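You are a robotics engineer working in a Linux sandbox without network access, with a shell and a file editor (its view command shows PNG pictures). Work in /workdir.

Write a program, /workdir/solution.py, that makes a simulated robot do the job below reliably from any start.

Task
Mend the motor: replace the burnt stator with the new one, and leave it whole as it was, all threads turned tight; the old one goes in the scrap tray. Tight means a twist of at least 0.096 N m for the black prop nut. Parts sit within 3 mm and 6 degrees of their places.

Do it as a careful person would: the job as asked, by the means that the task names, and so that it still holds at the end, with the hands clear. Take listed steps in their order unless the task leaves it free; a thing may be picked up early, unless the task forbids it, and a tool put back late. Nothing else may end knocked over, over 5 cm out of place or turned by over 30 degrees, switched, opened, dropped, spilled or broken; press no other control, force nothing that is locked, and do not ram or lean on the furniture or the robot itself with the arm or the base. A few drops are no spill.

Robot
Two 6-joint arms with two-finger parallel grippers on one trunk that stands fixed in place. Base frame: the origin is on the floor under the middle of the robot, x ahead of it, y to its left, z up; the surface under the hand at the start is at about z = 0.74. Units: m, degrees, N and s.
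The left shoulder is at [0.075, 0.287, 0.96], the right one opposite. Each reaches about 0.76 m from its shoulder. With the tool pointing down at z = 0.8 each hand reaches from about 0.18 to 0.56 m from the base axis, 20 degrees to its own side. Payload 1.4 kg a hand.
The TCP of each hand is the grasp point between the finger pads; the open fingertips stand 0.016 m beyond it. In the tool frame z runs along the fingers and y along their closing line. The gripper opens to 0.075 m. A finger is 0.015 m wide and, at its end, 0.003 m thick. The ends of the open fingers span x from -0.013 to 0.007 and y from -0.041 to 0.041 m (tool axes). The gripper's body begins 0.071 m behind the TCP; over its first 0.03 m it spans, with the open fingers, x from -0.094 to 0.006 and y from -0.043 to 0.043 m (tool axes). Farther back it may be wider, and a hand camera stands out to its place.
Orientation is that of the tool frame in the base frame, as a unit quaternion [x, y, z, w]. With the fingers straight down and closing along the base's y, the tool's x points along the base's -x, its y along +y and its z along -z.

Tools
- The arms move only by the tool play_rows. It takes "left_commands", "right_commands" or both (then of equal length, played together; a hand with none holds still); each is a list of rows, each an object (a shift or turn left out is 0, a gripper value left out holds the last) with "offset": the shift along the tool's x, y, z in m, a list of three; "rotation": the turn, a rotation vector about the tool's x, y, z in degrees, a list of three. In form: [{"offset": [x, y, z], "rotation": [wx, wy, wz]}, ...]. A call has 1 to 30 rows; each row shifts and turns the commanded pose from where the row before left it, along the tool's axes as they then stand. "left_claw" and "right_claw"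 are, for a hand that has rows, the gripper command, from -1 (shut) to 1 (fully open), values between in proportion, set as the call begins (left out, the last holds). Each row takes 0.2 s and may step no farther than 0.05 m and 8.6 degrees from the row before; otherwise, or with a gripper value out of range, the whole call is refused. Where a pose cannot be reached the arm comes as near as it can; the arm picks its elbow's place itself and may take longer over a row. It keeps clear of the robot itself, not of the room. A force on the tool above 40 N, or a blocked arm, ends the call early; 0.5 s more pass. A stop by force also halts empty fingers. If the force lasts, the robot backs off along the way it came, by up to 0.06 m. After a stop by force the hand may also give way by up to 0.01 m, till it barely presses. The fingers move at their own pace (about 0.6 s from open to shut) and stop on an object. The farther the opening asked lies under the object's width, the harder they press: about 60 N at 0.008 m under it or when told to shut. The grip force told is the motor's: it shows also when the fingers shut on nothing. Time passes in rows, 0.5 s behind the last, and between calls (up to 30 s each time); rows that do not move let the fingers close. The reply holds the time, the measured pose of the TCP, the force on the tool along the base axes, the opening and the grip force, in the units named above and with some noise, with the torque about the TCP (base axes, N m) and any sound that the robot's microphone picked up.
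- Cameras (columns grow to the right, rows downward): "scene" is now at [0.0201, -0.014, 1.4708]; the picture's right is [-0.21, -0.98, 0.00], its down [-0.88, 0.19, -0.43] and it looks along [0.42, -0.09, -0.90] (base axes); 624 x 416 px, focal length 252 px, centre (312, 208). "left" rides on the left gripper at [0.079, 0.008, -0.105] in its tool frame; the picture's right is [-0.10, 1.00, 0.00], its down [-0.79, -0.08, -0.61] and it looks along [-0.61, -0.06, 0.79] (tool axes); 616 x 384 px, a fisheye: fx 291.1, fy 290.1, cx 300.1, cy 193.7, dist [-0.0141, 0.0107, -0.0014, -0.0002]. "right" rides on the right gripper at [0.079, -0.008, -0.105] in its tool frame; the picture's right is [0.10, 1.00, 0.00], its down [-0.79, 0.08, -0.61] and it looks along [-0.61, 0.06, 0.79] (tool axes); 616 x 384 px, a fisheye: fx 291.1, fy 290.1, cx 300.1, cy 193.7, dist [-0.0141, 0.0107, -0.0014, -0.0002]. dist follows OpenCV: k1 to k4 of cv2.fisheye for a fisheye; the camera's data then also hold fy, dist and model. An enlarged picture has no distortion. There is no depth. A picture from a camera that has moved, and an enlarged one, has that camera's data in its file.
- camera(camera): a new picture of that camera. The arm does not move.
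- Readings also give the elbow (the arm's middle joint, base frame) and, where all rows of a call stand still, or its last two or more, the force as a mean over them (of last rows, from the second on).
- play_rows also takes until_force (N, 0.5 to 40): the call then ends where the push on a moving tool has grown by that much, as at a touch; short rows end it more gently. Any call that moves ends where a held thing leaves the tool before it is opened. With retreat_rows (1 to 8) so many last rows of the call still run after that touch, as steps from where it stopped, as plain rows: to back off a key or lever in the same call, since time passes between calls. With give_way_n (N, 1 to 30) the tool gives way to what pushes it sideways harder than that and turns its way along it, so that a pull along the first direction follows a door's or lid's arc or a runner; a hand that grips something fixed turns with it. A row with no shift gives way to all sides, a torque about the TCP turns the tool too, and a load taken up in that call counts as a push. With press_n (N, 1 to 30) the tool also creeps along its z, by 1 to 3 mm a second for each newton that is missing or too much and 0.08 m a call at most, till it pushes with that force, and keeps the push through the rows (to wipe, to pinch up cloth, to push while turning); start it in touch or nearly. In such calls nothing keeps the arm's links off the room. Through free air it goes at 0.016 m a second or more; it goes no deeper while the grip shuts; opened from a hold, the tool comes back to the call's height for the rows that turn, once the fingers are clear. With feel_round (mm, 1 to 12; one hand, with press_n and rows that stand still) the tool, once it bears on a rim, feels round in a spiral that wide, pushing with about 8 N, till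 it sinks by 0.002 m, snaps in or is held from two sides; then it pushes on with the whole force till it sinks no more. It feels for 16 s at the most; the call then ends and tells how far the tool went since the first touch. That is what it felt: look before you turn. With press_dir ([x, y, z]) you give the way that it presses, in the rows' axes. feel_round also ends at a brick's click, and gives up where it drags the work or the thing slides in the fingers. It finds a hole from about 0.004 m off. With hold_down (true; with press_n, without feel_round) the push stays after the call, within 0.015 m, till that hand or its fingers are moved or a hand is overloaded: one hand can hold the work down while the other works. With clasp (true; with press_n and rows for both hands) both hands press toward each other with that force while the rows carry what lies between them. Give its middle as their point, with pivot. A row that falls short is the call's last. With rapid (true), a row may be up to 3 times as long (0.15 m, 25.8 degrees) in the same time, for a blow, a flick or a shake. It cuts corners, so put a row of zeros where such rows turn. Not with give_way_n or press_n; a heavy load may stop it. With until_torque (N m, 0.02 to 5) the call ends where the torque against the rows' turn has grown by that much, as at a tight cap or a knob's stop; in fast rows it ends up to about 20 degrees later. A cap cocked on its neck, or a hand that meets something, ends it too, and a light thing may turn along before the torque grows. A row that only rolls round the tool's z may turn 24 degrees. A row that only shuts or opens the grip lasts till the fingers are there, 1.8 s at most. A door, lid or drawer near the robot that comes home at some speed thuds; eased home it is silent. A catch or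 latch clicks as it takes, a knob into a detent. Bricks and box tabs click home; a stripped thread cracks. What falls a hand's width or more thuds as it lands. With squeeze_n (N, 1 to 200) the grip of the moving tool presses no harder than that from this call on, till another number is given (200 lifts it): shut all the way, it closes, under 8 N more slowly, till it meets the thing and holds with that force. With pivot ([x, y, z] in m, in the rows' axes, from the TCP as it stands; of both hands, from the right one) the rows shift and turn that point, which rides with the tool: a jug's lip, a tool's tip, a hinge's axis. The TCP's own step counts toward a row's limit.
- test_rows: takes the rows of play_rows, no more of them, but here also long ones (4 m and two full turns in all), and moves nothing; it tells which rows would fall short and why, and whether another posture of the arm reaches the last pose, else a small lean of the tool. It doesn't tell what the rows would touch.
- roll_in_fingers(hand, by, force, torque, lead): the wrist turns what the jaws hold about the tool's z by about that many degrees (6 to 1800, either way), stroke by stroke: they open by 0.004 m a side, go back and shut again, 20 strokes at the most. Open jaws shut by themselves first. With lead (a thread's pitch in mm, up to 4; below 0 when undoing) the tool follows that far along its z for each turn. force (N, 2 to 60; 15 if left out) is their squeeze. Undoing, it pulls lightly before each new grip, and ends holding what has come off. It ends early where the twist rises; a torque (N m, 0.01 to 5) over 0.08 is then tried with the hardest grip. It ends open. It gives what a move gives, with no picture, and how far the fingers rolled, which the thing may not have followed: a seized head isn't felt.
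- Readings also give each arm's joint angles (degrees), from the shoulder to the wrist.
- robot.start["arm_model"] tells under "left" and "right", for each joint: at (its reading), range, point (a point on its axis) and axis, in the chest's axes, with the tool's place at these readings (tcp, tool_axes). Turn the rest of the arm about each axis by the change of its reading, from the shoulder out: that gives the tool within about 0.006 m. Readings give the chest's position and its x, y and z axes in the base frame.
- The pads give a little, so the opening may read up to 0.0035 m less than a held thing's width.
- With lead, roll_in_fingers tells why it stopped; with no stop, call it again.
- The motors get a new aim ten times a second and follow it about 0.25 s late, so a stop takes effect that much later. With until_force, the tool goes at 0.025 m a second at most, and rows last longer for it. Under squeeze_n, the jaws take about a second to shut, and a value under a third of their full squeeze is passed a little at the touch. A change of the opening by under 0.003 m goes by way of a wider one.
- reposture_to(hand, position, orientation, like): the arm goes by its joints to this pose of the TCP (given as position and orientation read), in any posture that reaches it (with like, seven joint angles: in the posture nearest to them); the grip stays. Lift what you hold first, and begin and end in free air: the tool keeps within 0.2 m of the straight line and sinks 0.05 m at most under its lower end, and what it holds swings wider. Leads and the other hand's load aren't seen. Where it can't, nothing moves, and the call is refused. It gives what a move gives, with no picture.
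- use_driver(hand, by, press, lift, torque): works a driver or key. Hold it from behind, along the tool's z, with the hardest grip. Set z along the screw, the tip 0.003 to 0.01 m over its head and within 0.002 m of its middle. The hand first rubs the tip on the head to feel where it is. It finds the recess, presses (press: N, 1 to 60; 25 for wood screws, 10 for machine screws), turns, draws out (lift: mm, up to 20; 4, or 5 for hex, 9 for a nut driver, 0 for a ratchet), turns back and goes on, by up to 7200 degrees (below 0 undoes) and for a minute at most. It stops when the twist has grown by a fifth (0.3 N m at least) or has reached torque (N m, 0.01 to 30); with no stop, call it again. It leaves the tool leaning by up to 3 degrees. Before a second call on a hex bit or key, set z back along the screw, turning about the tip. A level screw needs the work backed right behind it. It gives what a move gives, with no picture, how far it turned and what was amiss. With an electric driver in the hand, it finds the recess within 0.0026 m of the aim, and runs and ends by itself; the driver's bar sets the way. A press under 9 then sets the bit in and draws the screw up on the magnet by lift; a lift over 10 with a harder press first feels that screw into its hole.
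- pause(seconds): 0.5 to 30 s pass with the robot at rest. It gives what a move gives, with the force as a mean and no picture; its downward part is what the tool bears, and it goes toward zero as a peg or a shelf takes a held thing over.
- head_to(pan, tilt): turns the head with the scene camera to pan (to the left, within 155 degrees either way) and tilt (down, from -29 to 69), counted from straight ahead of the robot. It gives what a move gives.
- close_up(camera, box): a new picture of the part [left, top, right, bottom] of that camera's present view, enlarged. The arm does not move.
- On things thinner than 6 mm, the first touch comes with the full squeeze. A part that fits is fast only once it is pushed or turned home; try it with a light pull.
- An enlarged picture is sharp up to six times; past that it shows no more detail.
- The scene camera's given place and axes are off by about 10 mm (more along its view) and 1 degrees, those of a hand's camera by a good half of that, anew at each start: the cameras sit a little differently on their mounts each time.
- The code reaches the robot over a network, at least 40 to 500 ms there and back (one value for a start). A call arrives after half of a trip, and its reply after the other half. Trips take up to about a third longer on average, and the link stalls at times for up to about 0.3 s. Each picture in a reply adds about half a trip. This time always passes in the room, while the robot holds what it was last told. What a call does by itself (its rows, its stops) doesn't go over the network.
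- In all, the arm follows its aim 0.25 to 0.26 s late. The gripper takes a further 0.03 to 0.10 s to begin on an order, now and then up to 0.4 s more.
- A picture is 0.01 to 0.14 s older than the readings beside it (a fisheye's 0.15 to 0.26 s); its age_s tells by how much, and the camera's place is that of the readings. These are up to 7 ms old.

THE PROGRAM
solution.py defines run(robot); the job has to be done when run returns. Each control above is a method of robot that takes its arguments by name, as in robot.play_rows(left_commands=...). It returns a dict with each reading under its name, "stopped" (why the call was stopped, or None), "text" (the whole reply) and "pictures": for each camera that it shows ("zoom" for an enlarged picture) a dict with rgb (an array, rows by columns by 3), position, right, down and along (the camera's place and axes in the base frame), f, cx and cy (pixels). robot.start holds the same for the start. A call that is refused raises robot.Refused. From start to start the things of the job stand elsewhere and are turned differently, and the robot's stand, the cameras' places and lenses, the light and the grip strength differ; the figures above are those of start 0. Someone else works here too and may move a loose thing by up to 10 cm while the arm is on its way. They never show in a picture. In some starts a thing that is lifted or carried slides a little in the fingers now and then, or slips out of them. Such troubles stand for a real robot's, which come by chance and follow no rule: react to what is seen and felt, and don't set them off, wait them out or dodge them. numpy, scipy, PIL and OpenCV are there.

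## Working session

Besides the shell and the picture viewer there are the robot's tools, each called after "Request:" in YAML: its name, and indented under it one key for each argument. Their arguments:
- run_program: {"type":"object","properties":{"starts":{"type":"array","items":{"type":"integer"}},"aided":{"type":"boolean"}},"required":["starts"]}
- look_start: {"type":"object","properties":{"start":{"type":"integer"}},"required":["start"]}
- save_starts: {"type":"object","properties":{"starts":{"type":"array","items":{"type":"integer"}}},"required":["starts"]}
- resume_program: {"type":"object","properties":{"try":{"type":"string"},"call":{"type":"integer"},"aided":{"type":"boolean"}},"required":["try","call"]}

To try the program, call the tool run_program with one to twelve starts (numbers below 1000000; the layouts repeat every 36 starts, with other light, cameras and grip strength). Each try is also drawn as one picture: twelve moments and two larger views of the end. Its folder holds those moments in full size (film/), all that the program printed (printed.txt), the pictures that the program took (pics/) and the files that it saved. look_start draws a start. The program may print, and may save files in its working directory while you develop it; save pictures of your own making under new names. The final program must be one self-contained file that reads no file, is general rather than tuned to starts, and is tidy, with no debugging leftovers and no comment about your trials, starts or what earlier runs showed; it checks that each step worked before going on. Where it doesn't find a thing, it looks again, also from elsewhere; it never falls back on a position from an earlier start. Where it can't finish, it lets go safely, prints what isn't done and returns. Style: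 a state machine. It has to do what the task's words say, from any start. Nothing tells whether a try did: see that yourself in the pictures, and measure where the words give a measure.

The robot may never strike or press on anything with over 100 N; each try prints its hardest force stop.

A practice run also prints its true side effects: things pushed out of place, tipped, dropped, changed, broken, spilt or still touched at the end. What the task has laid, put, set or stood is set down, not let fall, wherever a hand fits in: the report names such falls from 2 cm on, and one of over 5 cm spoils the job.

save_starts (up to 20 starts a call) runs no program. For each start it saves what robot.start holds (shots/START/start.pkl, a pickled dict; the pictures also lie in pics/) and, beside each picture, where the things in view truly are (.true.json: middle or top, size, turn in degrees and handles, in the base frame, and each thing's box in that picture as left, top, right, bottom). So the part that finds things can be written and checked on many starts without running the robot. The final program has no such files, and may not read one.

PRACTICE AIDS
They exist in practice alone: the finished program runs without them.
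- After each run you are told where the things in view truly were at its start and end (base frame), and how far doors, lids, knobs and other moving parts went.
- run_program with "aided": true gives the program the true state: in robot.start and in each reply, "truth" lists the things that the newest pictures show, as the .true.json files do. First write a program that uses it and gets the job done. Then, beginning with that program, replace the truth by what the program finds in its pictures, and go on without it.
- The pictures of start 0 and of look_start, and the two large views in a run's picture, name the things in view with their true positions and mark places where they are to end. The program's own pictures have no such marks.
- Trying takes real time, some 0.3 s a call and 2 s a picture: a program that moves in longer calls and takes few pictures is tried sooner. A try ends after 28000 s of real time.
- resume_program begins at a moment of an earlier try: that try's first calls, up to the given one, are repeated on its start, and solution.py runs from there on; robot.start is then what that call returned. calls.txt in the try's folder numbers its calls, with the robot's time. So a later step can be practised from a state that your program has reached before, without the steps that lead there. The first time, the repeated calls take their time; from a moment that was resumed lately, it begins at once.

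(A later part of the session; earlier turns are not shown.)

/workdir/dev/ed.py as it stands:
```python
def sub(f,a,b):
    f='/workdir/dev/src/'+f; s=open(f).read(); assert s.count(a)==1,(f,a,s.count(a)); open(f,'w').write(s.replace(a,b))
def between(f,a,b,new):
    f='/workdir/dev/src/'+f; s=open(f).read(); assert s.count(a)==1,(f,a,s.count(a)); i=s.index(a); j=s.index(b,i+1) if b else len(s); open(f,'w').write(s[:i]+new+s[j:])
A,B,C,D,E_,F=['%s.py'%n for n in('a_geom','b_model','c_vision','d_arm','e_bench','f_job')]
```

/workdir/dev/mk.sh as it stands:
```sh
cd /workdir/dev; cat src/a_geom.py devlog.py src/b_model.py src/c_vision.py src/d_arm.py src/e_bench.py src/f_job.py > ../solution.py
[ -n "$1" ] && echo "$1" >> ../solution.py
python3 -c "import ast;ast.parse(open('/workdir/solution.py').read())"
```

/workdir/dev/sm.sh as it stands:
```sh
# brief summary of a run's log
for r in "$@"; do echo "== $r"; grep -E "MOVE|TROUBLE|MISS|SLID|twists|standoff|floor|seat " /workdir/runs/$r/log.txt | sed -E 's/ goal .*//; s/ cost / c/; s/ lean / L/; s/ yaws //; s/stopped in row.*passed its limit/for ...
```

```bash
cd /workdir/dev && sed -n 291,560p src/f_job.py
```

```text
        log("mat shares", {t.name[:5]: round(float(coloured(view, t, t.frame, "mat", 0.5)), 2) for t in bench.things if t not in bench.stack})  #DEV
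        # A stray part may have pushed others, and close gaps come out right only where one picture places all.
        for part in bench.loose if self.missing else filter(bench.neighbours, bench.loose):
            frame = find(view, part, [pose((*part.frame[:2, 3], TABLE))], 0.02, 0.78)
            if frame is not None:
                bench.found(part, frame)
        self.search(view, [thing for thing in self.missing if thing.doubts % 3 < 2])
        if not bench.stand.known:
            self.robot.head_to(pan=(20, -35, -10)[self.troubles % 3], tilt=62)
            self.head = View(self.robot.camera(camera="scene")["pictures"]["scene"])
            raise Trouble("the motor stand wasn't found")
        bench.chart(view)
        return self.look_around if self.missing else self.choose

    def look_around(self):
        """Look with the hands' cameras for what is still missing."""
        for arm in [self.carrier] if self.carrier else sorted(self.arms, key=lambda arm: arm is not self.main):
            self.bring_out(arm)
            for swing, lean in ((0, -15), (50, 5), (0, 15), (-50, 5)):
                arm.travel(self.lookout(arm, swing, lean), opening=0)
                self.search(arm.look(carried(arm.camera, UP), 1), self.missing)
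                if not self.missing:
                    return self.set_aside if arm.held else self.choose
        if self.carrier:
            return self.set_aside
        for thing in self.missing:
            thing.doubts += 1
        raise Trouble(f"the {self.missing[0].name} wasn't found")

    def choose(self):
        """Plan the next move from how the things now stand."""
        bench, main = self.bench, self.main
        self.moves += 1
        if self.moves > MOST_MOVES:
            return self.give_up
        self.bring_out(main)
        top = bench.stack[-1] if bench.stack else None
        in_the_way = self.cornered and bench.propeller in bench.stack
        stripping = bench.burnt in bench.stack or in_the_way or not all(map(bench.sits_well, bench.stack))
        if top is bench.nut and (stripping or not self.tight):
            self.tight = False
            self.begin(bench.plan_strokes(main), top)
            return self.loosen if stripping else self.tighten
        if stripping and top is not bench.burnt:
            thing, move = top, bench.plan_aside(main, top)
        elif not bench.scrapped:
            thing = bench.burnt
            move = bench.plan(thing, bench.tray_places(), [main] if stripping else self.arms, self.arms)
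        elif self.cornered:
            thing, move = self.cornered, cheapest(bench.plan_aside(arm, self.cornered) for arm in self.arms)
        elif bench.stack != bench.mended:
            thing = bench.mended[len(bench.stack)]
            move = bench.plan(thing, bench.seats(thing), self.arms, [main])
        else:
            return self.check
        if tip_of(thing.frame):
            move = bench.plan(thing, bench.righting_places(thing, main), self.arms, self.arms)
        if move.cost > DETOUR_COST and thing not in bench.stack:
            move = cheapest([move, bench.plan_detour(self.arms, thing)])
        if move.cost > STRIPPING_COST and bench.propeller in bench.stack and bench.overhung(thing):
            self.cornered = thing
            return self.choose
        ready = move.arm and move.arm.calibrated
        self.begin(move, thing)
        if not ready:
            return self.choose
        return self.rake if isinstance(move, Raking) else self.pick_up

    def rake(self):
        """Lay the fingers over a thing that is too far off for a good grip, and rake it nearer."""
        _, arm, thing, hold, goal = self.move
        start = thing.frame
        arm.travel(raised(start @ hold, 0.035), opening=0.001)
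        for height in (0.015, 0.005):
            self.see(arm, thing)
            arm.settle(pose((thing.frame - start)[:3, 3] + height * UP) @ start @ hold, 0.002, 0.003)
        if not arm.probe(-0.02, 2):
            raise Trouble(f"the {thing.name} wasn't felt under the fingertips")
        hold = inverse(thing.frame) @ arm.tool
        arm.drive([pose(share * (goal - start)[:3, 3] - 0.005 * UP) @ arm.aim for share in (0.15, 1)], step=0.003)
        arm.drive([arm.read])
        thing.frame = thing.rested(arm.tool @ inverse(hold))
        arm.rise(0.03, step=0.006)
        self.see(arm, thing)
        return self.survey

    def pick_up(self):
        """Take a thing off the shaft or off the table."""
        _, arm, thing, _, goal = self.move
        self.reach_for()
        free = arm.push
        arm.shut_on(thing)
        if thing not in self.bench.stack:
            arm.take(thing)
            arm.rise(0.025, step=0.01)
            self.check_grip(arm, just_taken=True)
        elif not self.lift_off(arm, thing, 9 if thing is self.bench.spinner else 6.5, free):
            raise Trouble(f"the {thing.name} doesn't come off")
        return self.put_on if self.bench.on_shaft(goal) else self.lay_down

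    def set_aside(self):
        """Choose a place on the mat for the held thing."""
        arm = self.carrier
        self.begin(self.bench.plan_aside(arm, arm.held), arm.held)
        return self.lay_down

    def lay_down(self):
        """Set the held thing down on the mat or in the tray."""
        _, arm, thing, _, goal = self.move
        tray = self.bench.tray
        arm.travel(raised(goal, 0.07) @ arm.hold)
        if tray.known and self.bench.in_tray(goal):
            within = inverse(tray.frame) @ goal
            self.see(arm, tray)
            goal = tray.frame @ within
        else:
            self.check_bare(arm, goal)
        sure = self.check_grip(arm)
        arm.drive([arm.as_read(raised(goal, 0.03) @ arm.hold)], step=0.015)
        if not arm.probe(-0.05, 3, 0.002, 0.023 if sure else 0):
            raise Trouble(f"nothing was felt under the {thing.name}")
        log("floor %.1f" % (1000 * (arm.load - goal)[2, 3]))  #DEV
        arm.let_go()
        if thing is self.cornered:
            self.cornered = None
        arm.rise(thing.height(thing.frame) + 0.015, step=0.01)
        self.see(arm, thing)
        return self.survey

    def put_on(self):
        """Thread the held part onto the shaft and seat it."""
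        _, arm, part, _, seat = self.move
        bench = self.bench
        arm.travel(raised(seat, SHAFT_TOP + 0.014 - part.seat) @ arm.hold)
        for gate in part.gates:
            for step in FEELING_STEPS:
                entry = pose(levelled(arm.tool)[:3, :2] @ step) @ raised(seat, gate - part.seat)
                self.sight(arm)
                arm.settle(raised(entry, 0.008) @ arm.hold, 0.002, 0.003)
                if not self.check_grip(arm):
                    raise Trouble(f"the {part.name} doesn't sit in the fingers as it was taken")
                self.sight(arm)
                arm.settle(raised(entry, 0.003) @ arm.hold, 0.0006, 0.002)
                dev_truth()  #DEV
                if not arm.probe((entry - arm.load)[2, 3] - 0.0035, 3, 0.0012, over=entry @ arm.hold):
                    break
                log("MISS")  #DEV
                arm.rise(0.011, step=0.005)
            else:
                raise Trouble(f"the {part.name} doesn't go onto the shaft")
        rest = raised(seat, THREAD_LENGTH if part is bench.nut else 0)
        way = (arm.load - rest)[2, 3]
        arm.snapped = False
        arm.probe(-way - 0.006, 12 if part is bench.spinner else 4, lead=way - 0.002)
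        log("seat %.1f" % (1000 * (arm.load - rest)[2, 3]))  #DEV
        short = (arm.load - rest)[2, 3]
        if short > 0.004:
            raise Trouble(f"the {part.name} stopped {short * 1000:.1f} mm above its seat")
        if part is bench.nut and short < -0.0045:
            part.fallen = True
            raise Trouble("the nut slid past the start of its thread, and may be upside down")
        if part is bench.spinner and not arm.snapped:
            raise Trouble("the spinner wasn't heard to snap on")
        arm.let_go()
        part.frame = rest
        bench.stack.append(part)
        arm.rise(part.size[2] + 0.015, step=0.01)
        self.see(arm, part)
        log("standoff %.1f" % (1000 * bench.standoff(part)), "yaw %.1f" % heading(inverse(bench.seat(part)) @ part.frame))  #DEV
        self.check_stack(arm)
        return self.survey

    def loosen(self):
        """Turn the nut off its thread, and keep hold of it once a light pull lifts it."""
        _, arm, nut, _, _ = self.move
        free = arm.push
        for _ in self.strokes(1, FULL_SQUEEZE):
            if self.bench.standoff(nut) > THREAD_LENGTH - 0.0001 and self.lift_off(arm, nut, 5, free):
                return self.set_aside
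        raise Trouble("the nut doesn't come off its thread")

    def tighten(self):
        """Run the nut down till it is snug, twist it home, and see that it stands on its seat."""
        _, arm, nut, _, _ = self.move
        for _ in self.strokes(-1, RUNNING_SQUEEZE):
            if arm.torque > SNUG_TORQUE and self.twist_home(arm, nut) > TIGHT_TORQUE:
                self.see(arm, nut)
                if self.bench.standoff(nut) > 0.001:
                    raise Trouble(f"the nut binds {self.bench.standoff(nut) * 1000:.1f} mm above its seat")
                self.tight = True
                arm.rise(nut.size[2] + 0.015, step=0.01)
                self.check_stack(arm)
                return self.survey
        raise Trouble("the nut doesn't get tight")

    def check(self):
        """Look the finished work over: the whole motor from the hand, the scrap tray from the head."""
        bench, arm = self.bench, self.main
        arm.travel(self.lookout(arm), opening=OPENING)
        self.see(arm, bench.spinner)
        self.check_stack(arm)
        frame, _ = recognise(self.head_view(), bench.burnt, bench.burnt.turns(bench.burnt.frame), 0.02, FREE, 0.5)
        if frame is None:
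            bench.burnt.known = False
            raise Trouble("the burnt stator doesn't show in the scrap tray")
        print("The motor is mended, and the burnt stator lies in the scrap tray.")

    def recover(self):
        """After a trouble, get the hand free of the work and look again."""
        bench, arm, thing = self.bench, self.carrier, self.move.thing
        if self.move.arm:
            self.move.arm.shunned.append(self.move.arm.tool)
        if arm:
            if bench.on_shaft(arm.load):
                self.leave_shaft(arm)
            else:
                bench.shunned.append(self.move.goal)
            return self.look_around if self.missing else self.set_aside
        for arm in self.arms:
            if arm.shut:
                arm.let_go()
        lost_near = thing in self.missing and thing.fallen and distance(thing.frame, bench.stand.frame) < 0.1
        return self.look_at_shaft if lost_near and bench.stand.known and thing.doubts % 3 == 0 else self.survey

    def look_at_shaft(self):
        """See whether a part that was lost near the shaft has come to rest on it."""
        bench, (_, arm, part, _, _) = self.bench, self.move
        part.frame = raised(bench.seat(part), THREAD_LENGTH if part is bench.nut else 0)
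        arm.travel(self.lookout(arm), opening=OPENING)
        bench.stack.append(part)
        try:
            self.see(arm, part)
        except Trouble:
            bench.stack.pop()
            raise
        part.known = True
        return self.survey

    def give_up(self):
        """Set down what is held, draw the hands back, and tell what isn't done."""
        bench, arm = self.bench, self.carrier
        if arm:
            with contextlib.suppress(Trouble, self.robot.Refused):
                if bench.on_shaft(arm.load):
                    self.leave_shaft(arm)
                self.set_aside()
                arm.travel(raised(self.move.goal, 0.03) @ arm.hold)
            with contextlib.suppress(Trouble, self.robot.Refused):
                arm.probe(TABLE - 0.02 - arm.tips, 3, 0.002)
        for arm in self.arms:
            with contextlib.suppress(Trouble, self.robot.Refused):
                if arm.shut:
                    arm.let_go()
                arm.withdraw()
        for part in bench.mended:
            if part not in bench.stack:
                print(f"Not done: the {part.name} is not on the motor.")
        if bench.nut in bench.stack and bench.burnt not in bench.stack and not self.tight:
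            print("Not done: the prop nut is not tight.")
        if not bench.scrapped:
            print("Not done: the burnt stator is not in the scrap tray.")
        print("The job was given up before its last check was passed.")


def run(robot):
    robot = Spy(robot)  #DEV
    if robot.start["t"] > 0: return dev_resume(robot)  #DEV
    Job(robot).run()
```

```bash
cd /workdir/dev && cp -r src src_v6 && cat > /tmp/e.py <<'EOF'
from ed import *
sub(F,"for part in bench.loose if self.missing else filter(bench.neighbours, bench.loose):","for part in bench.loose if self.missing or self.troubles else filter(bench.neighbours, bench.loose):")
EOF
cp /tmp/e.py e_tmp.py && ./py e_tmp.py && sh mk.sh "RESUME=('055_start78',678);DEV_TROUBLES=14" && cat devlog.py && ls ../runs/055_start78/st | tr '\n' ' ' && cat x6.py
```

```text
import pickle, os, time
np.set_printoptions(precision=4,suppress=True,linewidth=200)
_N=[0,0]
_LOG=open('log.txt','w',buffering=1)
def log(*a): print('[%d]'%_N[0],*a,file=_LOG)
_STD=('t:','left_','right_','chest','head pan',"right joints allow","left joints allow")
def log_call(arm,control,arguments,reply):
    extra=[l for l in reply['text'].split('\n') if not l.startswith(_STD)]
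    a={k:(round(v,3) if isinstance(v,float) else v) for k,v in arguments.items() if 'commands' not in k and k!='hand'}
    n=len(arguments.get(arm.side+'_commands',[]))
    print(' .%d'%_N[0],arm.side[0],n,a or '','t',reply['t'],'p',((arm.tool@PAD)[:3,3]*1000).round(1),'lag',((arm.read-arm.aim)[:3,3]*1000).round(1),np.degrees(turn_vector(arm.read[:3,:3]@arm.aim[:3,:3].T)).round(1),'F',arm.reading('mean force'),'Tz',arm.reading('wrist_torque')[2],'w',round(arm.width*1000,1),arm.reading('gripper_force'),' | '.join(extra),file=_LOG)
_SPY=[]
class Spy:
    def __init__(s,robot): s._r=robot; s.start=robot.start; s.Refused=robot.Refused; s.truth={}; _SPY.append(s); s.note(robot.start)
    def note(s,r):
        for t in r.get('truth') or []:
            if 'centre' in t and 'arm' not in t['name'] and t['centre'][1]>-.45:
                o=s.truth.get(t['name']); s.truth[t['name']]=t
                if o is None or any(o[k]!=t[k] for k in('centre','yaw','tilt')): log('      TRUTH',t['name'],t['centre'][:2],t['foot_top_z'],'yaw',t['yaw'],'tilt',t['tilt'])
    def __getattr__(s,n):
        def f(**k):
            r=getattr(s._r,n)(**k); _N[0]+=1; s.note(r)
            return r
        return f
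def dump(tag,x):
    os.makedirs('dbg',exist_ok=True); pickle.dump(x,open('dbg/%03d_%s.pkl'%(_N[0],tag),'wb'))
def show(view,tag):
    im=view.rgb.astype('u1')
    if hasattr(view,'last'):
        uv,e,met=view.last[:3]
        for q,m in zip(uv,met): cv2.circle(im,tuple(np.round(np.clip(q,-999,1999)*16).astype(int)),12,(0,255,0) if m else (255,0,255),-1,cv2.LINE_AA,4)
    os.makedirs('dbg',exist_ok=True)
    cv2.imwrite('dbg/%03d_%s.jpg'%(_N[0],tag.replace(' ','_')),im[...,::-1])
def dev_truth():
    s=_SPY[0]
    if s.truth: s.camera(camera='scene')
DEV_TROUBLES=1
RESUME=None
import io
class _P(pickle.Pickler):
    def persistent_id(s,o):
        if isinstance(o,Spy): return 'robot'
        if isinstance(o,type) and globals().get(o.__name__) is o and o.__name__ in('Job','Arm','Bench','Thing','View','Piece','Move','Place','Raking'): return o.__name__
def dev_keep(job,state):
    job.dev_state=state.__name__; job.arms[0].readings.pop('pictures',None); os.makedirs('st',exist_ok=True)
    with open('st/%04d.pkl'%_N[0],'wb') as f: _P(f).dump(job)
def dev_load(f,robot):
    class U(pickle.Unpickler):
        def persistent_load(s,n): return robot if n=='robot' else globals()[n]
    job=U(open(f,'rb')).load()
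    for old,new in zip(job.bench.things,Bench().things): old.pieces,old.underside=new.pieces,new.underside
    for a in job.arms:
        if not hasattr(a,'wristed'): a.learn(pose(a.read[:3,3]+a.shift,a.twist@a.read[:3,:3]@getattr(a,'roll',np.eye(3)))); a.wristed=True
    for k,v in dict(moves=0,cornered=None).items(): job.__dict__.setdefault(k,v)
    return job
def dev_resume(robot):
    job=dev_load('/workdir/runs/%s/st/%04d.pkl'%RESUME,robot); _N[0]=RESUME[1]; job.run()
def dev_case(view,name,guesses,reach,slack,frame):
    with open('cases.pkl','ab') as f: pickle.dump((_N[0],name,view.camera,view.green,cv2.imencode('.png',view.hidden)[1],guesses,reach,slack,frame),f)
0590.pkl 0591.pkl 0593.pkl 0595.pkl 0597.pkl 0617.pkl 0626.pkl 0628.pkl 0651.pkl 0671.pkl 0674.pkl 0676.pkl 0678.pkl 0680.pkl 0682.pkl 0684.pkl 0686.pkl 0691.pkl 0694.pkl 0699.pkl 0701.pkl 0718.pkl 0720.pkl 0747.pkl 0750.pkl 0768.pkl DEV_TROUBLES=26
MOST_TROUBLES=25
class XJob(Job):
    dropped=()
    def lay_down(self):
        _,arm,t,_,goal=self.move; b=self.bench
        k=int(abs(b.stand.frame[0,3])*1e5)%3
        if t in [(b.spinner,b.bell),(b.nut,b.collar),(b.spinner,b.nut,b.bell)][k] and t not in self.dropped:
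            self.dropped+=(t,)
            arm.travel(raised(goal,0.07)@arm.hold)
            arm.drive([arm.within_reach(swung(arm.aim,turn(arm.aim[:3,1]*-0.75)))])
            arm.drive(rest=1,opening=t.width+.01); arm.drive(rest=4,opening=0)
        return Job.lay_down(self)
def run(robot):
    XJob(Spy(robot)).run()
def dev_keep(job,state): pass
```

```bash
cd /workdir/dev && cat p2.py && time ./py p2.py 2>&1 | cut -c1-200 | tail -40
```

```text
from h import *
import time
from multiprocessing import Pool
cv2.setNumThreads(1)
CH={int(f.split('start')[1].split('/')[0])%36:f for f in sorted(glob.glob('/workdir/runs/*/dbg/003_chart.pkl'))}
FLIP=os.environ.get('FLIP')
class R:
    Refused=KeyError
def one(k):
    r=R(); r.start=pickle.load(open('/workdir/shots/%d/start.pkl'%k,'rb')); job=Job(r); b=job.bench
    r.start['pictures']['scene']=pickle.load(open(CH[k],'rb'))[0]
    job.search(View(r.start['pictures']['scene']),job.missing); miss=[t.name for t in job.missing]
    j=json.load(open(glob.glob('/workdir/shots/%d/pics/*scene.true.json'%k)[0])); T={t['name']:t for t in (j if isinstance(j,list) else j['things'])}
    for f in glob.glob('/workdir/shots/%d/pics/*t.true.json'%k):
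        j=json.load(open(f))
        for t in (j if isinstance(j,list) else j['things']): T.setdefault(t['name'],t)
    for th,n in ((b.stand,'motor test stand'),(b.tray,'scrap tray'),(b.new,'stator')):
        t=T.get(n,dict(centre=[.369,.311],yaw=0)); th.known or b.found(th,pose((*t['centre'][:2],TABLE),rot('z',t['yaw'])))
    def chart():
        v=View(r.start['pictures']['scene']); b.chart(v); return v
    v=chart(); im=np.ascontiguousarray(r.start['pictures']['scene']['rgb']).copy()
    for q in v.pixels(carried(inverse(v.camera),b.walls[b.walls[:,2]<TABLE+.02])): cv2.circle(im,tuple(q.round().astype(int)),1,(255,0,0),-1)
    job.bring_out=lambda arm:None
    for a in job.arms: a.calibrated=True; a.aim=pose(REST_PLACES[a.side],tool_axes(-20))
    bad=[]
    def go(arm,tool,tag):
        aims=arm.way_up(arm.aim)[1:]+(arm.way_up(tool)[::-1] if tool is not None else [pose(REST_PLACES[arm.side],tool_axes(-20))])
        def play(ws,**k):
            for w in ws:
                _,m,s=arm.posture(w); st=np.linalg.norm((w-arm.aim)[:3,3]); an=angle(w,arm.aim); arm.aim=w
                if m<0 or s<0 or st>.049 or an>8.45: bad.append('%s:m%.0f,s%.0f,st%.0f,%.1f'%(tag,m,1000*s,1000*st,an))
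        arm.play=play; arm.drive(aims)
    o=[]; t0=time.time()
    for _ in range(22):
        try: st=job.choose().__name__
        except Trouble as e: o.append(str(e)); break
        if st=='check': break
        m=job.move
        def note(m): o.append('%s%s%.1f/%d'%(m.thing.name[:2] if m.thing is not b.nut else 'nu',m.arm.side[0].upper(),m.cost,round(-Rotation.from_matrix(m.hold[:3,:3]@DOWN).as_euler('ZYX',True)[1])))
        sp=min(m.arm.posture(f@m.hold)[2] for f in (m.thing.frame,m.goal))
        if m.cost>1.6 or sp<.025: note(m); o[-1]+='s%d'%(1000*sp) if sp<.03 else ''
        go(m.arm,m.thing.frame@m.hold,m.thing.name[:2])
        if st=='rake': o.append('PULL')
        if st=='tighten': job.tight=True; continue
        if st=='loosen':
            b.stack.pop(); m.arm.held=b.nut; m.arm.hold=m.hold; b.nut.known=False; job.set_aside(); m=job.move; m.arm.held=None
            if m.cost>1.2: note(m)
        elif m.thing in b.stack: b.stack.pop()
        go(m.arm,m.goal@m.hold,m.thing.name[:2]); go(m.arm,None,'w')
        m.thing.frame=m.goal; m.thing.known=True
        if b.on_shaft(m.goal): b.stack.append(m.thing)
        else: cv2.polylines(im,[cv2.convexHull(v.pixels(carried(inverse(v.camera)@m.goal,m.thing.points)).round().astype(np.int32))],True,(0,255,255),1)
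        chart()
    return '%d %.0fs %s %s'%(k,time.time()-t0,' '.join(o),(bad[:3]+miss) or ''),crop(im,v,b.stand.frame[:3,3],.36,300)
if __name__=='__main__':
    res=Pool(2).map(one,[int(a) for a in sys.argv[1:]] or sorted(CH))
    for s,_ in res: print(s)
    tile([i for _,i in res],6)
0 12s nuR1.2/0 beR1.7/5 buR3.7/5 
1 12s buR4.4/10 neL3.6/20 
2 10s beR3.1/10 neL4.7/15 
3 9s buR4.0/20 
4 9s buR3.3/0 
5 9s beR1.8/20 
6 18s buR4.6/5 buR2.6/35 neR1.4/25s24 
7 6s  
8 9s buR3.6/0 
9 7s  
10 8s neR5.1/-30 ['new stator']
11 6s  
12 7s neL6.4/46s16 
13 8s  
14 7s buR2.2/25s20 
15 11s buR4.5/0 buL1.8/30s27 
16 7s  
18 12s buR2.6/0 neR2.9/0 
19 9s buR3.3/10 
20 8s  
21 8s buR4.6/10 
22 10s buR4.4/15 buL1.7/30s28 
23 8s neR1.8/25 
24 8s  
25 9s neL22.9/-30s26 ['new stator']
26 11s buR2.3/25s18 
27 6s  
28 7s buR4.1/5 neR1.4/25s24 
29 7s nuL1.2/0 beL1.6/15 neL2.3/-20 
30 6s  
31 10s buR3.4/5 
32 8s nuR1.7/20 buR3.5/10 nuR1.7/20 
33 16s buR10.1/5 buL5.7/46s14 neR20.7/0s10 PULL neR6.5/0 PULL neR4.6/35 
34 9s buR4.2/0 
35 6s  
real	3m51.717s
user	6m43.009s
sys	0m1.564s
```

Request:
resume_program:
  try: "055_start78"
  call: 678
  aided: true

```text
start 78: the program ran to its end; ended at 1529 s after 213 calls; force stops 0; side effects: none; picture: runs/056_start78/film.png
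truly, at the start (base frame, m): motor test stand middle [0.475, -0.212, 0.798], turned -173.0 degrees; stator middle [0.519, 0.037, 0.748], turned -133.0 degrees; motor bell middle [0.475, -0.212, 0.805], turned -173.0 degrees; long propeller middle [0.475, -0.212, 0.821], turned -83.0 degrees; orange collar middle [0.475, -0.212, 0.83], turned -173.0 degrees; black prop nut middle [0.475, -0.212, 0.841], turned -173.0 degrees; red spinner middle [0.475, -0.212, 0.858], turned -173.0 degrees; burnt stator middle [0.475, -0.212, 0.794], turned -173.0 degrees; scrap top [0.608, -0.047, 0.744], turned -170.0 degrees; red motor arm middle [0.41, -0.47, 0.76], turned -45.0 degrees; silver motor arm middle [0.367, -0.514, 0.76], turned -45.0 degrees; silver motor arm middle [0.323, -0.557, 0.76], turned -45.0 degrees; red motor arm middle [0.279, -0.601, 0.76], turned -45.0 degrees
truly, at the end (base frame, m): motor test stand middle [0.475, -0.212, 0.798], turned -173.0 degrees; stator middle [0.475, -0.212, 0.794], turned -113.0 degrees; motor bell middle [0.476, -0.212, 0.805], turned -173.0 degrees; long propeller middle [0.476, -0.211, 0.821], turned -83.0 degrees; orange collar middle [0.476, -0.211, 0.83], turned -173.0 degrees; black prop nut middle [0.475, -0.212, 0.841], turned -65.0 degrees; red spinner middle [0.475, -0.212, 0.858], turned -171.0 degrees; burnt stator middle [0.601, -0.051, 0.752], turned -139.0 degrees; scrap top [0.608, -0.047, 0.744], turned -170.0 degrees; silver motor arm middle [0.323, -0.557, 0.76], turned -45.0 degrees; silver motor arm middle [0.367, -0.514, 0.76], turned -45.0 degrees; red motor arm middle [0.279, -0.601, 0.76], turned -45.0 degrees; red motor arm middle [0.41, -0.47, 0.76], turned -45.0 degrees; green canopy middle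 [0.46, -0.641, 0.75], turned -135.0 degrees; blue flight controller middle [0.509, -0.577, 0.744], turned -135.0 degrees; green power board middle [0.4, -0.701, 0.748], turned -135.0 degrees
The motor is mended, and the burnt stator lies in the scrap tray.
```

```bash
cd /workdir/dev && sh sm.sh 056_start78 && sh mk.sh "RESUME=('055_start78',678);DEV_TROUBLES=14;STRIPPING_COST=3"
```

```text
== 056_start78

[680] MOVE prop nut right c3.89 L-20[135, 126]; floor -0.4; SLID; seat 0.2; standoff 6.2 yaw -89.6; standoff prop yaw 0.3;
[728] MOVE prop nut right c0.21 L5[6, 6]; twists [0.16, 0.26]; standoff prop yaw 0.3;
[840] MOVE spinner right c0.13 L5[45, 51]; floor 1.5; SLID; seat -2.0; standoff 0.1 yaw -0.4; standoff prop yaw 0.2; standoff prop yaw 0.2;
```

Request:
resume_program:
  try: "055_start78"
  call: 678
  aided: true

```text
start 78: the program ran to its end; ended at 1815 s after 410 calls; force stops 0; side effects: none; picture: runs/057_start78/film.png
truly, at the start (base frame, m): motor test stand middle [0.475, -0.212, 0.798], turned -173.0 degrees; stator middle [0.519, 0.037, 0.748], turned -133.0 degrees; motor bell middle [0.475, -0.212, 0.805], turned -173.0 degrees; long propeller middle [0.475, -0.212, 0.821], turned -83.0 degrees; orange collar middle [0.475, -0.212, 0.83], turned -173.0 degrees; black prop nut middle [0.475, -0.212, 0.841], turned -173.0 degrees; red spinner middle [0.475, -0.212, 0.858], turned -173.0 degrees; burnt stator middle [0.475, -0.212, 0.794], turned -173.0 degrees; scrap top [0.608, -0.047, 0.744], turned -170.0 degrees; red motor arm middle [0.41, -0.47, 0.76], turned -45.0 degrees; silver motor arm middle [0.367, -0.514, 0.76], turned -45.0 degrees; silver motor arm middle [0.323, -0.557, 0.76], turned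 -45.0 degrees; red motor arm middle [0.279, -0.601, 0.76], turned -45.0 degrees
truly, at the end (base frame, m): motor test stand middle [0.475, -0.212, 0.798], turned -173.0 degrees; stator middle [0.475, -0.212, 0.794], turned -113.0 degrees; motor bell middle [0.476, -0.212, 0.805], turned -173.0 degrees; long propeller middle [0.476, -0.212, 0.821], turned -83.0 degrees; orange collar middle [0.475, -0.212, 0.83], turned -145.0 degrees; black prop nut middle [0.475, -0.212, 0.841], turned 59.0 degrees; red spinner middle [0.475, -0.212, 0.858], turned -176.0 degrees; burnt stator middle [0.601, -0.051, 0.752], turned -139.0 degrees; scrap top [0.608, -0.047, 0.744], turned -170.0 degrees; silver motor arm middle [0.323, -0.557, 0.76], turned -45.0 degrees; silver motor arm middle [0.367, -0.514, 0.76], turned -45.0 degrees; red motor arm middle [0.279, -0.601, 0.76], turned -45.0 degrees; red motor arm middle [0.41, -0.47, 0.76], turned -45.0 degrees; green canopy middle [0.46, -0.641, 0.75], turned -135.0 degrees; blue flight controller middle [0.509, -0.577, 0.744], turned -135.0 degrees; green power board middle [0.4, -0.701, 0.748], turned -135.0 degrees
put_on: the collar is no longer in the fingers
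The motor is mended, and the burnt stator lies in the scrap tray.
```

```bash
cd /workdir/dev && sh sm.sh 057_start78 && grep -n -B14 -A14 "TROUBLE" ../runs/057_start78/log.txt | cut -c1-210 | head -60
```

```text
== 057_start78

[680] MOVE collar right c0.53 L10[6, 60]; floor -0.4;
[710] MOVE propeller right c0.33 L10[6, 20]; floor -0.6;
[742] MOVE prop nut right c1.57 L15[0, -30]; floor -0.2; floor -1.8;
[773] MOVE propeller right c0.19 L5[20, 6]; floor 0.7; seat -0.2; standoff -0.6 yaw -0.0;
[820] MOVE collar right c0.27 L15[45, -9]; floor 1.0;
[838] TROUBLE the collar is no longer in the fingers;
[841] MOVE collar right c0.16 L10[25, -9]; floor 1.3; seat 0.6; standoff -0.8 yaw 0.1; standoff prop yaw -0.0;
[882] MOVE prop nut right c0.56 L5[-75, 36]; floor 0.1; seat -0.6; standoff 6.0 yaw 0.4; standoff prop yaw -0.2;
[925] MOVE prop nut right c0.23 L5[7, 7]; twists [0.17, 0.35]; standoff prop yaw -0.2;
[1032] MOVE spinner right c0.13 L5[45, 51]; floor 1.4; seat -0.6; standoff 0.0 yaw -0.0; standoff prop yaw -0.2; standoff prop yaw -0.2;
384- .829 r 3  t 1367.0 p [ 366.  -102.3  747. ] lag [ 1.  -0.8 -1.6] [-0.1 -0.1 -0.4] F [0.37, 0.53, -0.61] Tz -0.03 w 33.8 0.0 
385-[830] recognise collar q0.98 c0.92 [363.8 -99.3 738.2] d [-1.1  2.2 -0. ] yaw 59.3 tilt 0.2
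386- .831 r 3  t 1368.6 p [ 364.7 -100.   749.4] lag [ 0.8 -0.8 -2.1] [-0.1 -0.3 -0.2] F [0.61, 0.42, -1.06] Tz -0.03 w 33.8 0.0 
387- .832 r 3  t 1369.8 p [ 364.7 -100.   749.5] lag [ 1.7 -1.6 -1.5] [-0.1 -0.3 -0.2] F [0.23, -0.15, -0.66] Tz -0.01 w 33.8 0.1 
388- .833 r 3  t 1371.0 p [364.1 -98.9 749.6] lag [ 1.6 -0.9 -1.5] [-0.1 -0.3 -0. ] F [0.61, 0.31, -0.92] Tz -0.02 w 33.8 0.0 
389-[834]       TRUTH orange collar [0.351, -0.08] [0.74, 0.75] yaw -117.0 tilt 1
390- .834 r 2 {'squeeze_n': 200, 'right_claw': -1.0} t 1372.2 p [363.5 -98.6 749.8] lag [ 1.  -0.5 -1.2] [-0.1 -0.2  0.1] F [-0.12, -0.23, -0.33] Tz 0.04 w 17.3 54.4 
391-[835]       TRUTH orange collar [0.351, -0.08] [0.763, 0.772] yaw -117.0 tilt 1
392- .835 r 6  t 1374.0 p [362.7 -98.6 772.4] lag [ 0.3 -0.5 -3.5] [-0.1  0.   0.2] F [0.03, 0.17, -1.33] Tz 0.01 w 17.3 54.1 
393-[836] recognise collar q0.97 c0.96 [363.  -98.4 760.8] d [-0.   0.9 -0. ] yaw 59.5 tilt 0.3
394-[836] hold [-0.3  0.2 11.6] [-15.  -15.2  -0.2]
395-[836] STATE put_on collar cpu 20
396-[837]       TRUTH orange collar [0.344, -0.064] [0.74, 0.749] yaw -110.0 tilt 0
397- .837 r 18  t 1377.0 p [ 412.5 -144.6  895.8] lag [-71.6  77.7  13.8] [ 3.6  0.1 33.4] F [1.4, 1.0, -0.1] Tz -0.06 w 0.0 41.9 heard: thud | stopped in row 10 (right hand): the held thing left the tool; the 
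398:[838] TROUBLE the collar is no longer in the fingers
399-[838] STATE recover collar cpu 20
400- .839 r 1 {'right_claw': -0.573} t 1378.8 p [ 412.3 -144.9  895.4] lag [-0.2 -0.3 -0.4] [-0.2 -0.1  0.6] F [0.1, 0.26, -0.04] Tz 0.0 w 15.9 0.0 
401-[839] STATE survey collar cpu 20
402- .840 r 17  t 1382.8 p [ 229.8 -405.6 1007.6] lag [-0.8  1.9 -1.9] [ 0.  -0.3 -0.7] F [-1.0, 0.22, -0.95] Tz -0.04 w 15.9 0.0 
403-[841] mat shares {'motor': 0.02, 'scrap': 0.07, 'spinn': 0.0, 'colla': 0.24, 'burnt': 0.0, 'prop ': 0.53}
404-[841] recognise spinner q1.00 c0.79 [417.2 -65.4 739. ] d [ 0.5 -0.1 -1. ] yaw 0.0 tilt 0.1
405-[841] recognise prop nut q0.98 c0.86 [ 378.2 -295.   739.2] d [ 0.4 -0.3 -0.8] yaw 0.1 tilt 0.1
406-[841] likely collar [ 0.3525 -0.0725] 0 0.95
407-[841] recognise collar q1.00 c0.64 [354.4 -72.6 740.8] d [ 1.9 -0.1  0.8] yaw -0.0 tilt 0.1
408-[841] recognise collar q0.75 c0.59 [344.3 -72.3 747.2] d [-3.7  0.2 -2.3] yaw -174.3 tilt 90.9
409-[841] recognise collar q0.75 c0.67 [350.2 -72.7 750.5] d [1.9 1.5 1. ] yaw -115.9 tilt 90.3
410-[841] recognise collar q0.81 c0.56 [348.  -80.6 749. ] d [-1.3 -4.9 -0.5] yaw 55.2 tilt 88.4
411-[841] recognise collar q0.88 c0.64 [352.  -72.7 750. ] d [1.2 3.9 0.5] yaw -118.0 tilt 90.1
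412-[841] recognise collar q0.88 c0.65 [353.2 -80.4 750.2] d [ 0.7 -3.4  0.7] yaw -162.0 tilt 90.0
```

```bash
cd /workdir/dev && sh mk.sh "DEV_TROUBLES=12"
```

```text
(no output)
```

Request:
run_program:
  starts: [35,90,105,69,48,78]
  aided: true

```text
start 35: the program ran to its end; ended at 1100 s after 675 calls; force stops 0; side effects: none; picture: runs/058_start35/film.png
truly, at the start (base frame, m): motor test stand middle [0.403, -0.187, 0.798], turned -162.0 degrees; stator middle [0.356, 0.016, 0.748], turned -52.0 degrees; motor bell middle [0.403, -0.187, 0.805], turned -162.0 degrees; long propeller middle [0.403, -0.187, 0.821], turned -72.0 degrees; orange collar middle [0.403, -0.187, 0.83], turned -162.0 degrees; black prop nut middle [0.403, -0.187, 0.841], turned -162.0 degrees; red spinner middle [0.403, -0.187, 0.858], turned -162.0 degrees; burnt stator middle [0.403, -0.187, 0.794], turned -162.0 degrees; scrap top [0.483, 0.019, 0.744], turned -135.0 degrees; motor leaflet middle [0.616, -0.32, 0.873], turned -122.0 degrees; red motor arm middle [0.269, -0.54, 0.76], turned -45.0 degrees; scrap tray middle [0.483, 0.019, 0.752], turned -135.0 degrees; silver motor arm middle [0.225, -0.584, 0.76], turned -45.0 degrees
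truly, at the end (base frame, m): motor test stand middle [0.403, -0.187, 0.798], turned -162.0 degrees; stator middle [0.403, -0.187, 0.794], turned -43.0 degrees; motor bell middle [0.404, -0.187, 0.805], turned -162.0 degrees; long propeller middle [0.404, -0.187, 0.821], turned -72.0 degrees; orange collar middle [0.403, -0.187, 0.83], turned -164.0 degrees; black prop nut middle [0.403, -0.187, 0.841], turned -65.0 degrees; red spinner middle [0.403, -0.187, 0.858], turned -163.0 degrees; burnt stator middle [0.481, 0.018, 0.752], turned -135.0 degrees; scrap top [0.483, 0.019, 0.744], turned -135.0 degrees; red motor arm middle [0.269, -0.54, 0.76], turned -45.0 degrees; silver motor arm middle [0.225, -0.584, 0.76], turned -45.0 degrees; silver motor arm middle [0.181, -0.628, 0.76], turned -45.0 degrees; blue flight controller middle [0.368, -0.648, 0.744], turned -135.0 degrees; red motor arm middle [0.137, -0.672, 0.76], turned -45.0 degrees; green canopy middle [0.318, -0.711, 0.75], turned -135.0 degrees; motor leaflet middle [0.616, -0.32, 0.873], turned -122.0 degrees
The motor is mended, and the burnt stator lies in the scrap tray.

start 90: the program ran to its end; ended at 1304 s after 797 calls; force stops 0; side effects: none; picture: runs/058_start90/film.png
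truly, at the start (base frame, m): motor test stand middle [0.411, -0.035, 0.798], turned 169.0 degrees; stator middle [0.246, -0.109, 0.748], turned 23.0 degrees; motor bell middle [0.411, -0.035, 0.805], turned 169.0 degrees; long propeller middle [0.411, -0.035, 0.821], turned -101.0 degrees; orange collar middle [0.411, -0.035, 0.83], turned 169.0 degrees; black prop nut middle [0.411, -0.035, 0.841], turned 169.0 degrees; red spinner middle [0.411, -0.035, 0.858], turned 169.0 degrees; burnt stator middle [0.411, -0.035, 0.794], turned 169.0 degrees; scrap top [0.518, 0.125, 0.744], turned -135.0 degrees; motor leaflet middle [0.559, -0.243, 0.873], turned -129.0 degrees; scrap tray middle [0.518, 0.125, 0.752], turned -135.0 degrees; red motor arm middle [0.304, -0.434, 0.76], turned -45.0 degrees
truly, at the end (base frame, m): motor test stand middle [0.411, -0.035, 0.798], turned 168.0 degrees; stator middle [0.411, -0.035, 0.794], turned 49.0 degrees; motor bell middle [0.411, -0.036, 0.805], turned 168.0 degrees; long propeller middle [0.41, -0.035, 0.821], turned -101.0 degrees; orange collar middle [0.411, -0.035, 0.83], turned 168.0 degrees; black prop nut middle [0.411, -0.035, 0.841], turned -152.0 degrees; red spinner middle [0.411, -0.035, 0.858], turned 169.0 degrees; burnt stator middle [0.517, 0.129, 0.752], turned 75.0 degrees; scrap top [0.518, 0.125, 0.744], turned -135.0 degrees; silver motor arm middle [0.261, -0.478, 0.76], turned -45.0 degrees; red motor arm middle [0.304, -0.434, 0.76], turned -45.0 degrees; silver motor arm middle [0.217, -0.522, 0.76], turned -45.0 degrees; red motor arm middle [0.173, -0.566, 0.76], turned -45.0 degrees; blue flight controller middle [0.403, -0.542, 0.744], turned -135.0 degrees; green canopy middle [0.354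, -0.605, 0.75], turned -135.0 degrees; green power board middle [0.294, -0.665, 0.748], turned -135.0 degrees
The motor is mended, and the burnt stator lies in the scrap tray.

start 105: the program ran to its end; ended at 1627 s after 838 calls; force stops 0; side effects: none; picture: runs/058_start105/film.png
truly, at the start (base frame, m): motor test stand middle [0.445, -0.113, 0.798], turned -110.0 degrees; stator middle [0.7, -0.057, 0.748], turned 149.0 degrees; motor bell middle [0.445, -0.113, 0.805], turned -110.0 degrees; long propeller middle [0.445, -0.113, 0.821], turned -20.0 degrees; orange collar middle [0.445, -0.113, 0.83], turned -110.0 degrees; black prop nut middle [0.445, -0.113, 0.841], turned -110.0 degrees; red spinner middle [0.445, -0.113, 0.858], turned -110.0 degrees; burnt stator middle [0.445, -0.113, 0.794], turned -110.0 degrees; scrap top [0.66, 0.055, 0.744], turned -135.0 degrees
truly, at the end (base frame, m): motor test stand middle [0.446, -0.114, 0.798], turned -109.0 degrees; stator middle [0.446, -0.114, 0.794], turned 101.0 degrees; motor bell middle [0.446, -0.114, 0.805], turned -109.0 degrees; long propeller middle [0.446, -0.114, 0.821], turned -20.0 degrees; orange collar middle [0.446, -0.114, 0.83], turned -110.0 degrees; black prop nut middle [0.369, -0.357, 0.746], turned -67.0 degrees; red spinner middle [0.337, -0.14, 0.75], turned -30.0 degrees; burnt stator middle [0.656, 0.06, 0.752], turned 30.0 degrees; scrap top [0.66, 0.054, 0.744], turned -135.0 degrees; silver motor arm middle [0.402, -0.549, 0.76], turned -45.0 degrees; silver motor arm middle [0.358, -0.593, 0.76], turned -45.0 degrees; red motor arm middle [0.446, -0.505, 0.76], turned -45.0 degrees; red motor arm middle [0.314, -0.637, 0.76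], turned -45.0 degrees; scrap tray middle [0.66, 0.054, 0.752], turned -135.0 degrees
pick_up: the prop nut doesn't show where it was
look_around: the prop nut wasn't found
look_around: the prop nut wasn't found
look_around: the prop nut wasn't found
look_around: the prop nut wasn't found
look_around: the prop nut wasn't found
look_around: the prop nut wasn't found
look_around: the prop nut wasn't found
look_around: the prop nut wasn't found
look_around: the prop nut wasn't found
look_around: the prop nut wasn't found
look_around: the prop nut wasn't found

start 69: the program ran to its end; ended at 1297 s after 781 calls; force stops 0; side effects: none; picture: runs/058_start69/film.png
truly, at the start (base frame, m): motor test stand middle [0.445, -0.113, 0.798], turned -110.0 degrees; stator middle [0.7, -0.057, 0.748], turned 149.0 degrees; motor bell middle [0.445, -0.113, 0.805], turned -110.0 degrees; long propeller middle [0.445, -0.113, 0.821], turned -20.0 degrees; orange collar middle [0.445, -0.113, 0.83], turned -110.0 degrees; black prop nut middle [0.445, -0.113, 0.841], turned -110.0 degrees; red spinner middle [0.445, -0.113, 0.858], turned -110.0 degrees; burnt stator middle [0.445, -0.113, 0.794], turned -110.0 degrees; scrap top [0.66, 0.055, 0.744], turned -135.0 degrees; red motor arm middle [0.446, -0.505, 0.76], turned -45.0 degrees; silver motor arm middle [0.402, -0.549, 0.76], turned -45.0 degrees
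truly, at the end (base frame, m): motor test stand middle [0.447, -0.115, 0.798], turned -108.0 degrees; stator middle [0.446, -0.115, 0.794], turned 72.0 degrees; motor bell middle [0.447, -0.115, 0.805], turned -108.0 degrees; long propeller middle [0.447, -0.115, 0.821], turned -18.0 degrees; orange collar middle [0.446, -0.115, 0.83], turned -107.0 degrees; black prop nut middle [0.447, -0.115, 0.841], turned -51.0 degrees; red spinner middle [0.447, -0.115, 0.858], turned 121.0 degrees; burnt stator middle [0.656, 0.06, 0.752], turned -90.0 degrees; scrap top [0.66, 0.055, 0.744], turned -135.0 degrees; silver motor arm middle [0.402, -0.549, 0.76], turned -45.0 degrees; silver motor arm middle [0.358, -0.593, 0.76], turned -45.0 degrees; red motor arm middle [0.446, -0.505, 0.76], turned -45.0 degrees; red motor arm middle [0.314, -0.637, 0.76], turned -45.0 degrees
pick_up: the spinner doesn't show where it was
The motor is mended, and the burnt stator lies in the scrap tray.

start 48: the program ran to its end; ended at 1471 s after 782 calls; force stops 0; side effects: none; picture: runs/058_start48/film.png
truly, at the start (base frame, m): motor test stand middle [0.428, 0.034, 0.798], turned -137.0 degrees; stator middle [0.665, 0.037, 0.748], turned -81.0 degrees; motor bell middle [0.428, 0.034, 0.805], turned -137.0 degrees; long propeller middle [0.428, 0.034, 0.821], turned -47.0 degrees; orange collar middle [0.428, 0.034, 0.83], turned -137.0 degrees; black prop nut middle [0.428, 0.034, 0.841], turned -137.0 degrees; red spinner middle [0.428, 0.034, 0.858], turned -137.0 degrees; burnt stator middle [0.428, 0.034, 0.794], turned -137.0 degrees; scrap top [0.589, 0.196, 0.744], turned -135.0 degrees; scrap tray middle [0.589, 0.196, 0.752], turned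 -135.0 degrees; red motor arm middle [0.375, -0.364, 0.76], turned -45.0 degrees
truly, at the end (base frame, m): motor test stand middle [0.428, 0.034, 0.798], turned -137.0 degrees; stator middle [0.428, 0.034, 0.794], turned -107.0 degrees; motor bell middle [0.429, 0.034, 0.805], turned -137.0 degrees; long propeller middle [0.429, 0.034, 0.821], turned -47.0 degrees; orange collar middle [0.428, 0.034, 0.83], turned -137.0 degrees; black prop nut middle [0.428, 0.034, 0.841], turned -47.0 degrees; red spinner middle [0.428, 0.034, 0.858], turned -137.0 degrees; burnt stator middle [0.584, 0.197, 0.752], turned -90.0 degrees; scrap top [0.589, 0.196, 0.744], turned -135.0 degrees; silver motor arm middle [0.287, -0.451, 0.76], turned -45.0 degrees; red motor arm middle [0.244, -0.495, 0.76], turned -45.0 degrees; silver motor arm middle [0.331, -0.407, 0.76], turned -45.0 degrees; red motor arm middle [0.375, -0.364, 0.76], turned -45.0 degrees; green canopy middle [0.424, -0.534, 0.75], turned -135.0 degrees; green power board middle [0.364, -0.595, 0.748], turned -135.0 degrees; blue flight controller middle [0.474, -0.471, 0.744], turned -135.0 degrees
The motor is mended, and the burnt stator lies in the scrap tray.

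start 78: the program ran to its end; ended at 1360 s after 796 calls; force stops 0; side effects: none; picture: runs/058_start78/film.png
truly, at the start (base frame, m): motor test stand middle [0.475, -0.212, 0.798], turned -173.0 degrees; stator middle [0.519, 0.037, 0.748], turned -133.0 degrees; motor bell middle [0.475, -0.212, 0.805], turned -173.0 degrees; long propeller middle [0.475, -0.212, 0.821], turned -83.0 degrees; orange collar middle [0.475, -0.212, 0.83], turned -173.0 degrees; black prop nut middle [0.475, -0.212, 0.841], turned -173.0 degrees; red spinner middle [0.475, -0.212, 0.858], turned -173.0 degrees; burnt stator middle [0.475, -0.212, 0.794], turned -173.0 degrees; scrap top [0.608, -0.047, 0.744], turned -170.0 degrees; red motor arm middle [0.41, -0.47, 0.76], turned -45.0 degrees; silver motor arm middle [0.367, -0.514, 0.76], turned -45.0 degrees; silver motor arm middle [0.323, -0.557, 0.76], turned -45.0 degrees; red motor arm middle [0.279, -0.601, 0.76], turned -45.0 degrees
truly, at the end (base frame, m): motor test stand middle [0.475, -0.212, 0.798], turned -173.0 degrees; stator middle [0.476, -0.212, 0.794], turned 157.0 degrees; motor bell middle [0.476, -0.212, 0.805], turned -173.0 degrees; long propeller middle [0.476, -0.211, 0.821], turned -83.0 degrees; orange collar middle [0.476, -0.212, 0.83], turned -111.0 degrees; black prop nut middle [0.475, -0.212, 0.841], turned 163.0 degrees; red spinner middle [0.475, -0.212, 0.858], turned -171.0 degrees; burnt stator middle [0.6, -0.047, 0.752], turned 161.0 degrees; scrap top [0.608, -0.047, 0.744], turned -170.0 degrees; silver motor arm middle [0.323, -0.557, 0.76], turned -45.0 degrees; silver motor arm middle [0.367, -0.514, 0.76], turned -45.0 degrees; red motor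 arm middle [0.279, -0.601, 0.76], turned -45.0 degrees; red motor arm middle [0.41, -0.47, 0.76], turned -45.0 degrees; green canopy middle [0.46, -0.641, 0.75], turned -135.0 degrees; blue flight controller middle [0.509, -0.577, 0.744], turned -135.0 degrees; green power board middle [0.4, -0.701, 0.748], turned -135.0 degrees
lay_down: the collar is no longer in the fingers
lay_down: the bell is no longer in the fingers
put_on: the prop nut is no longer in the fingers
look_at_shaft: the prop nut doesn't show where it was
The motor is mended, and the burnt stator lies in the scrap tray.
```

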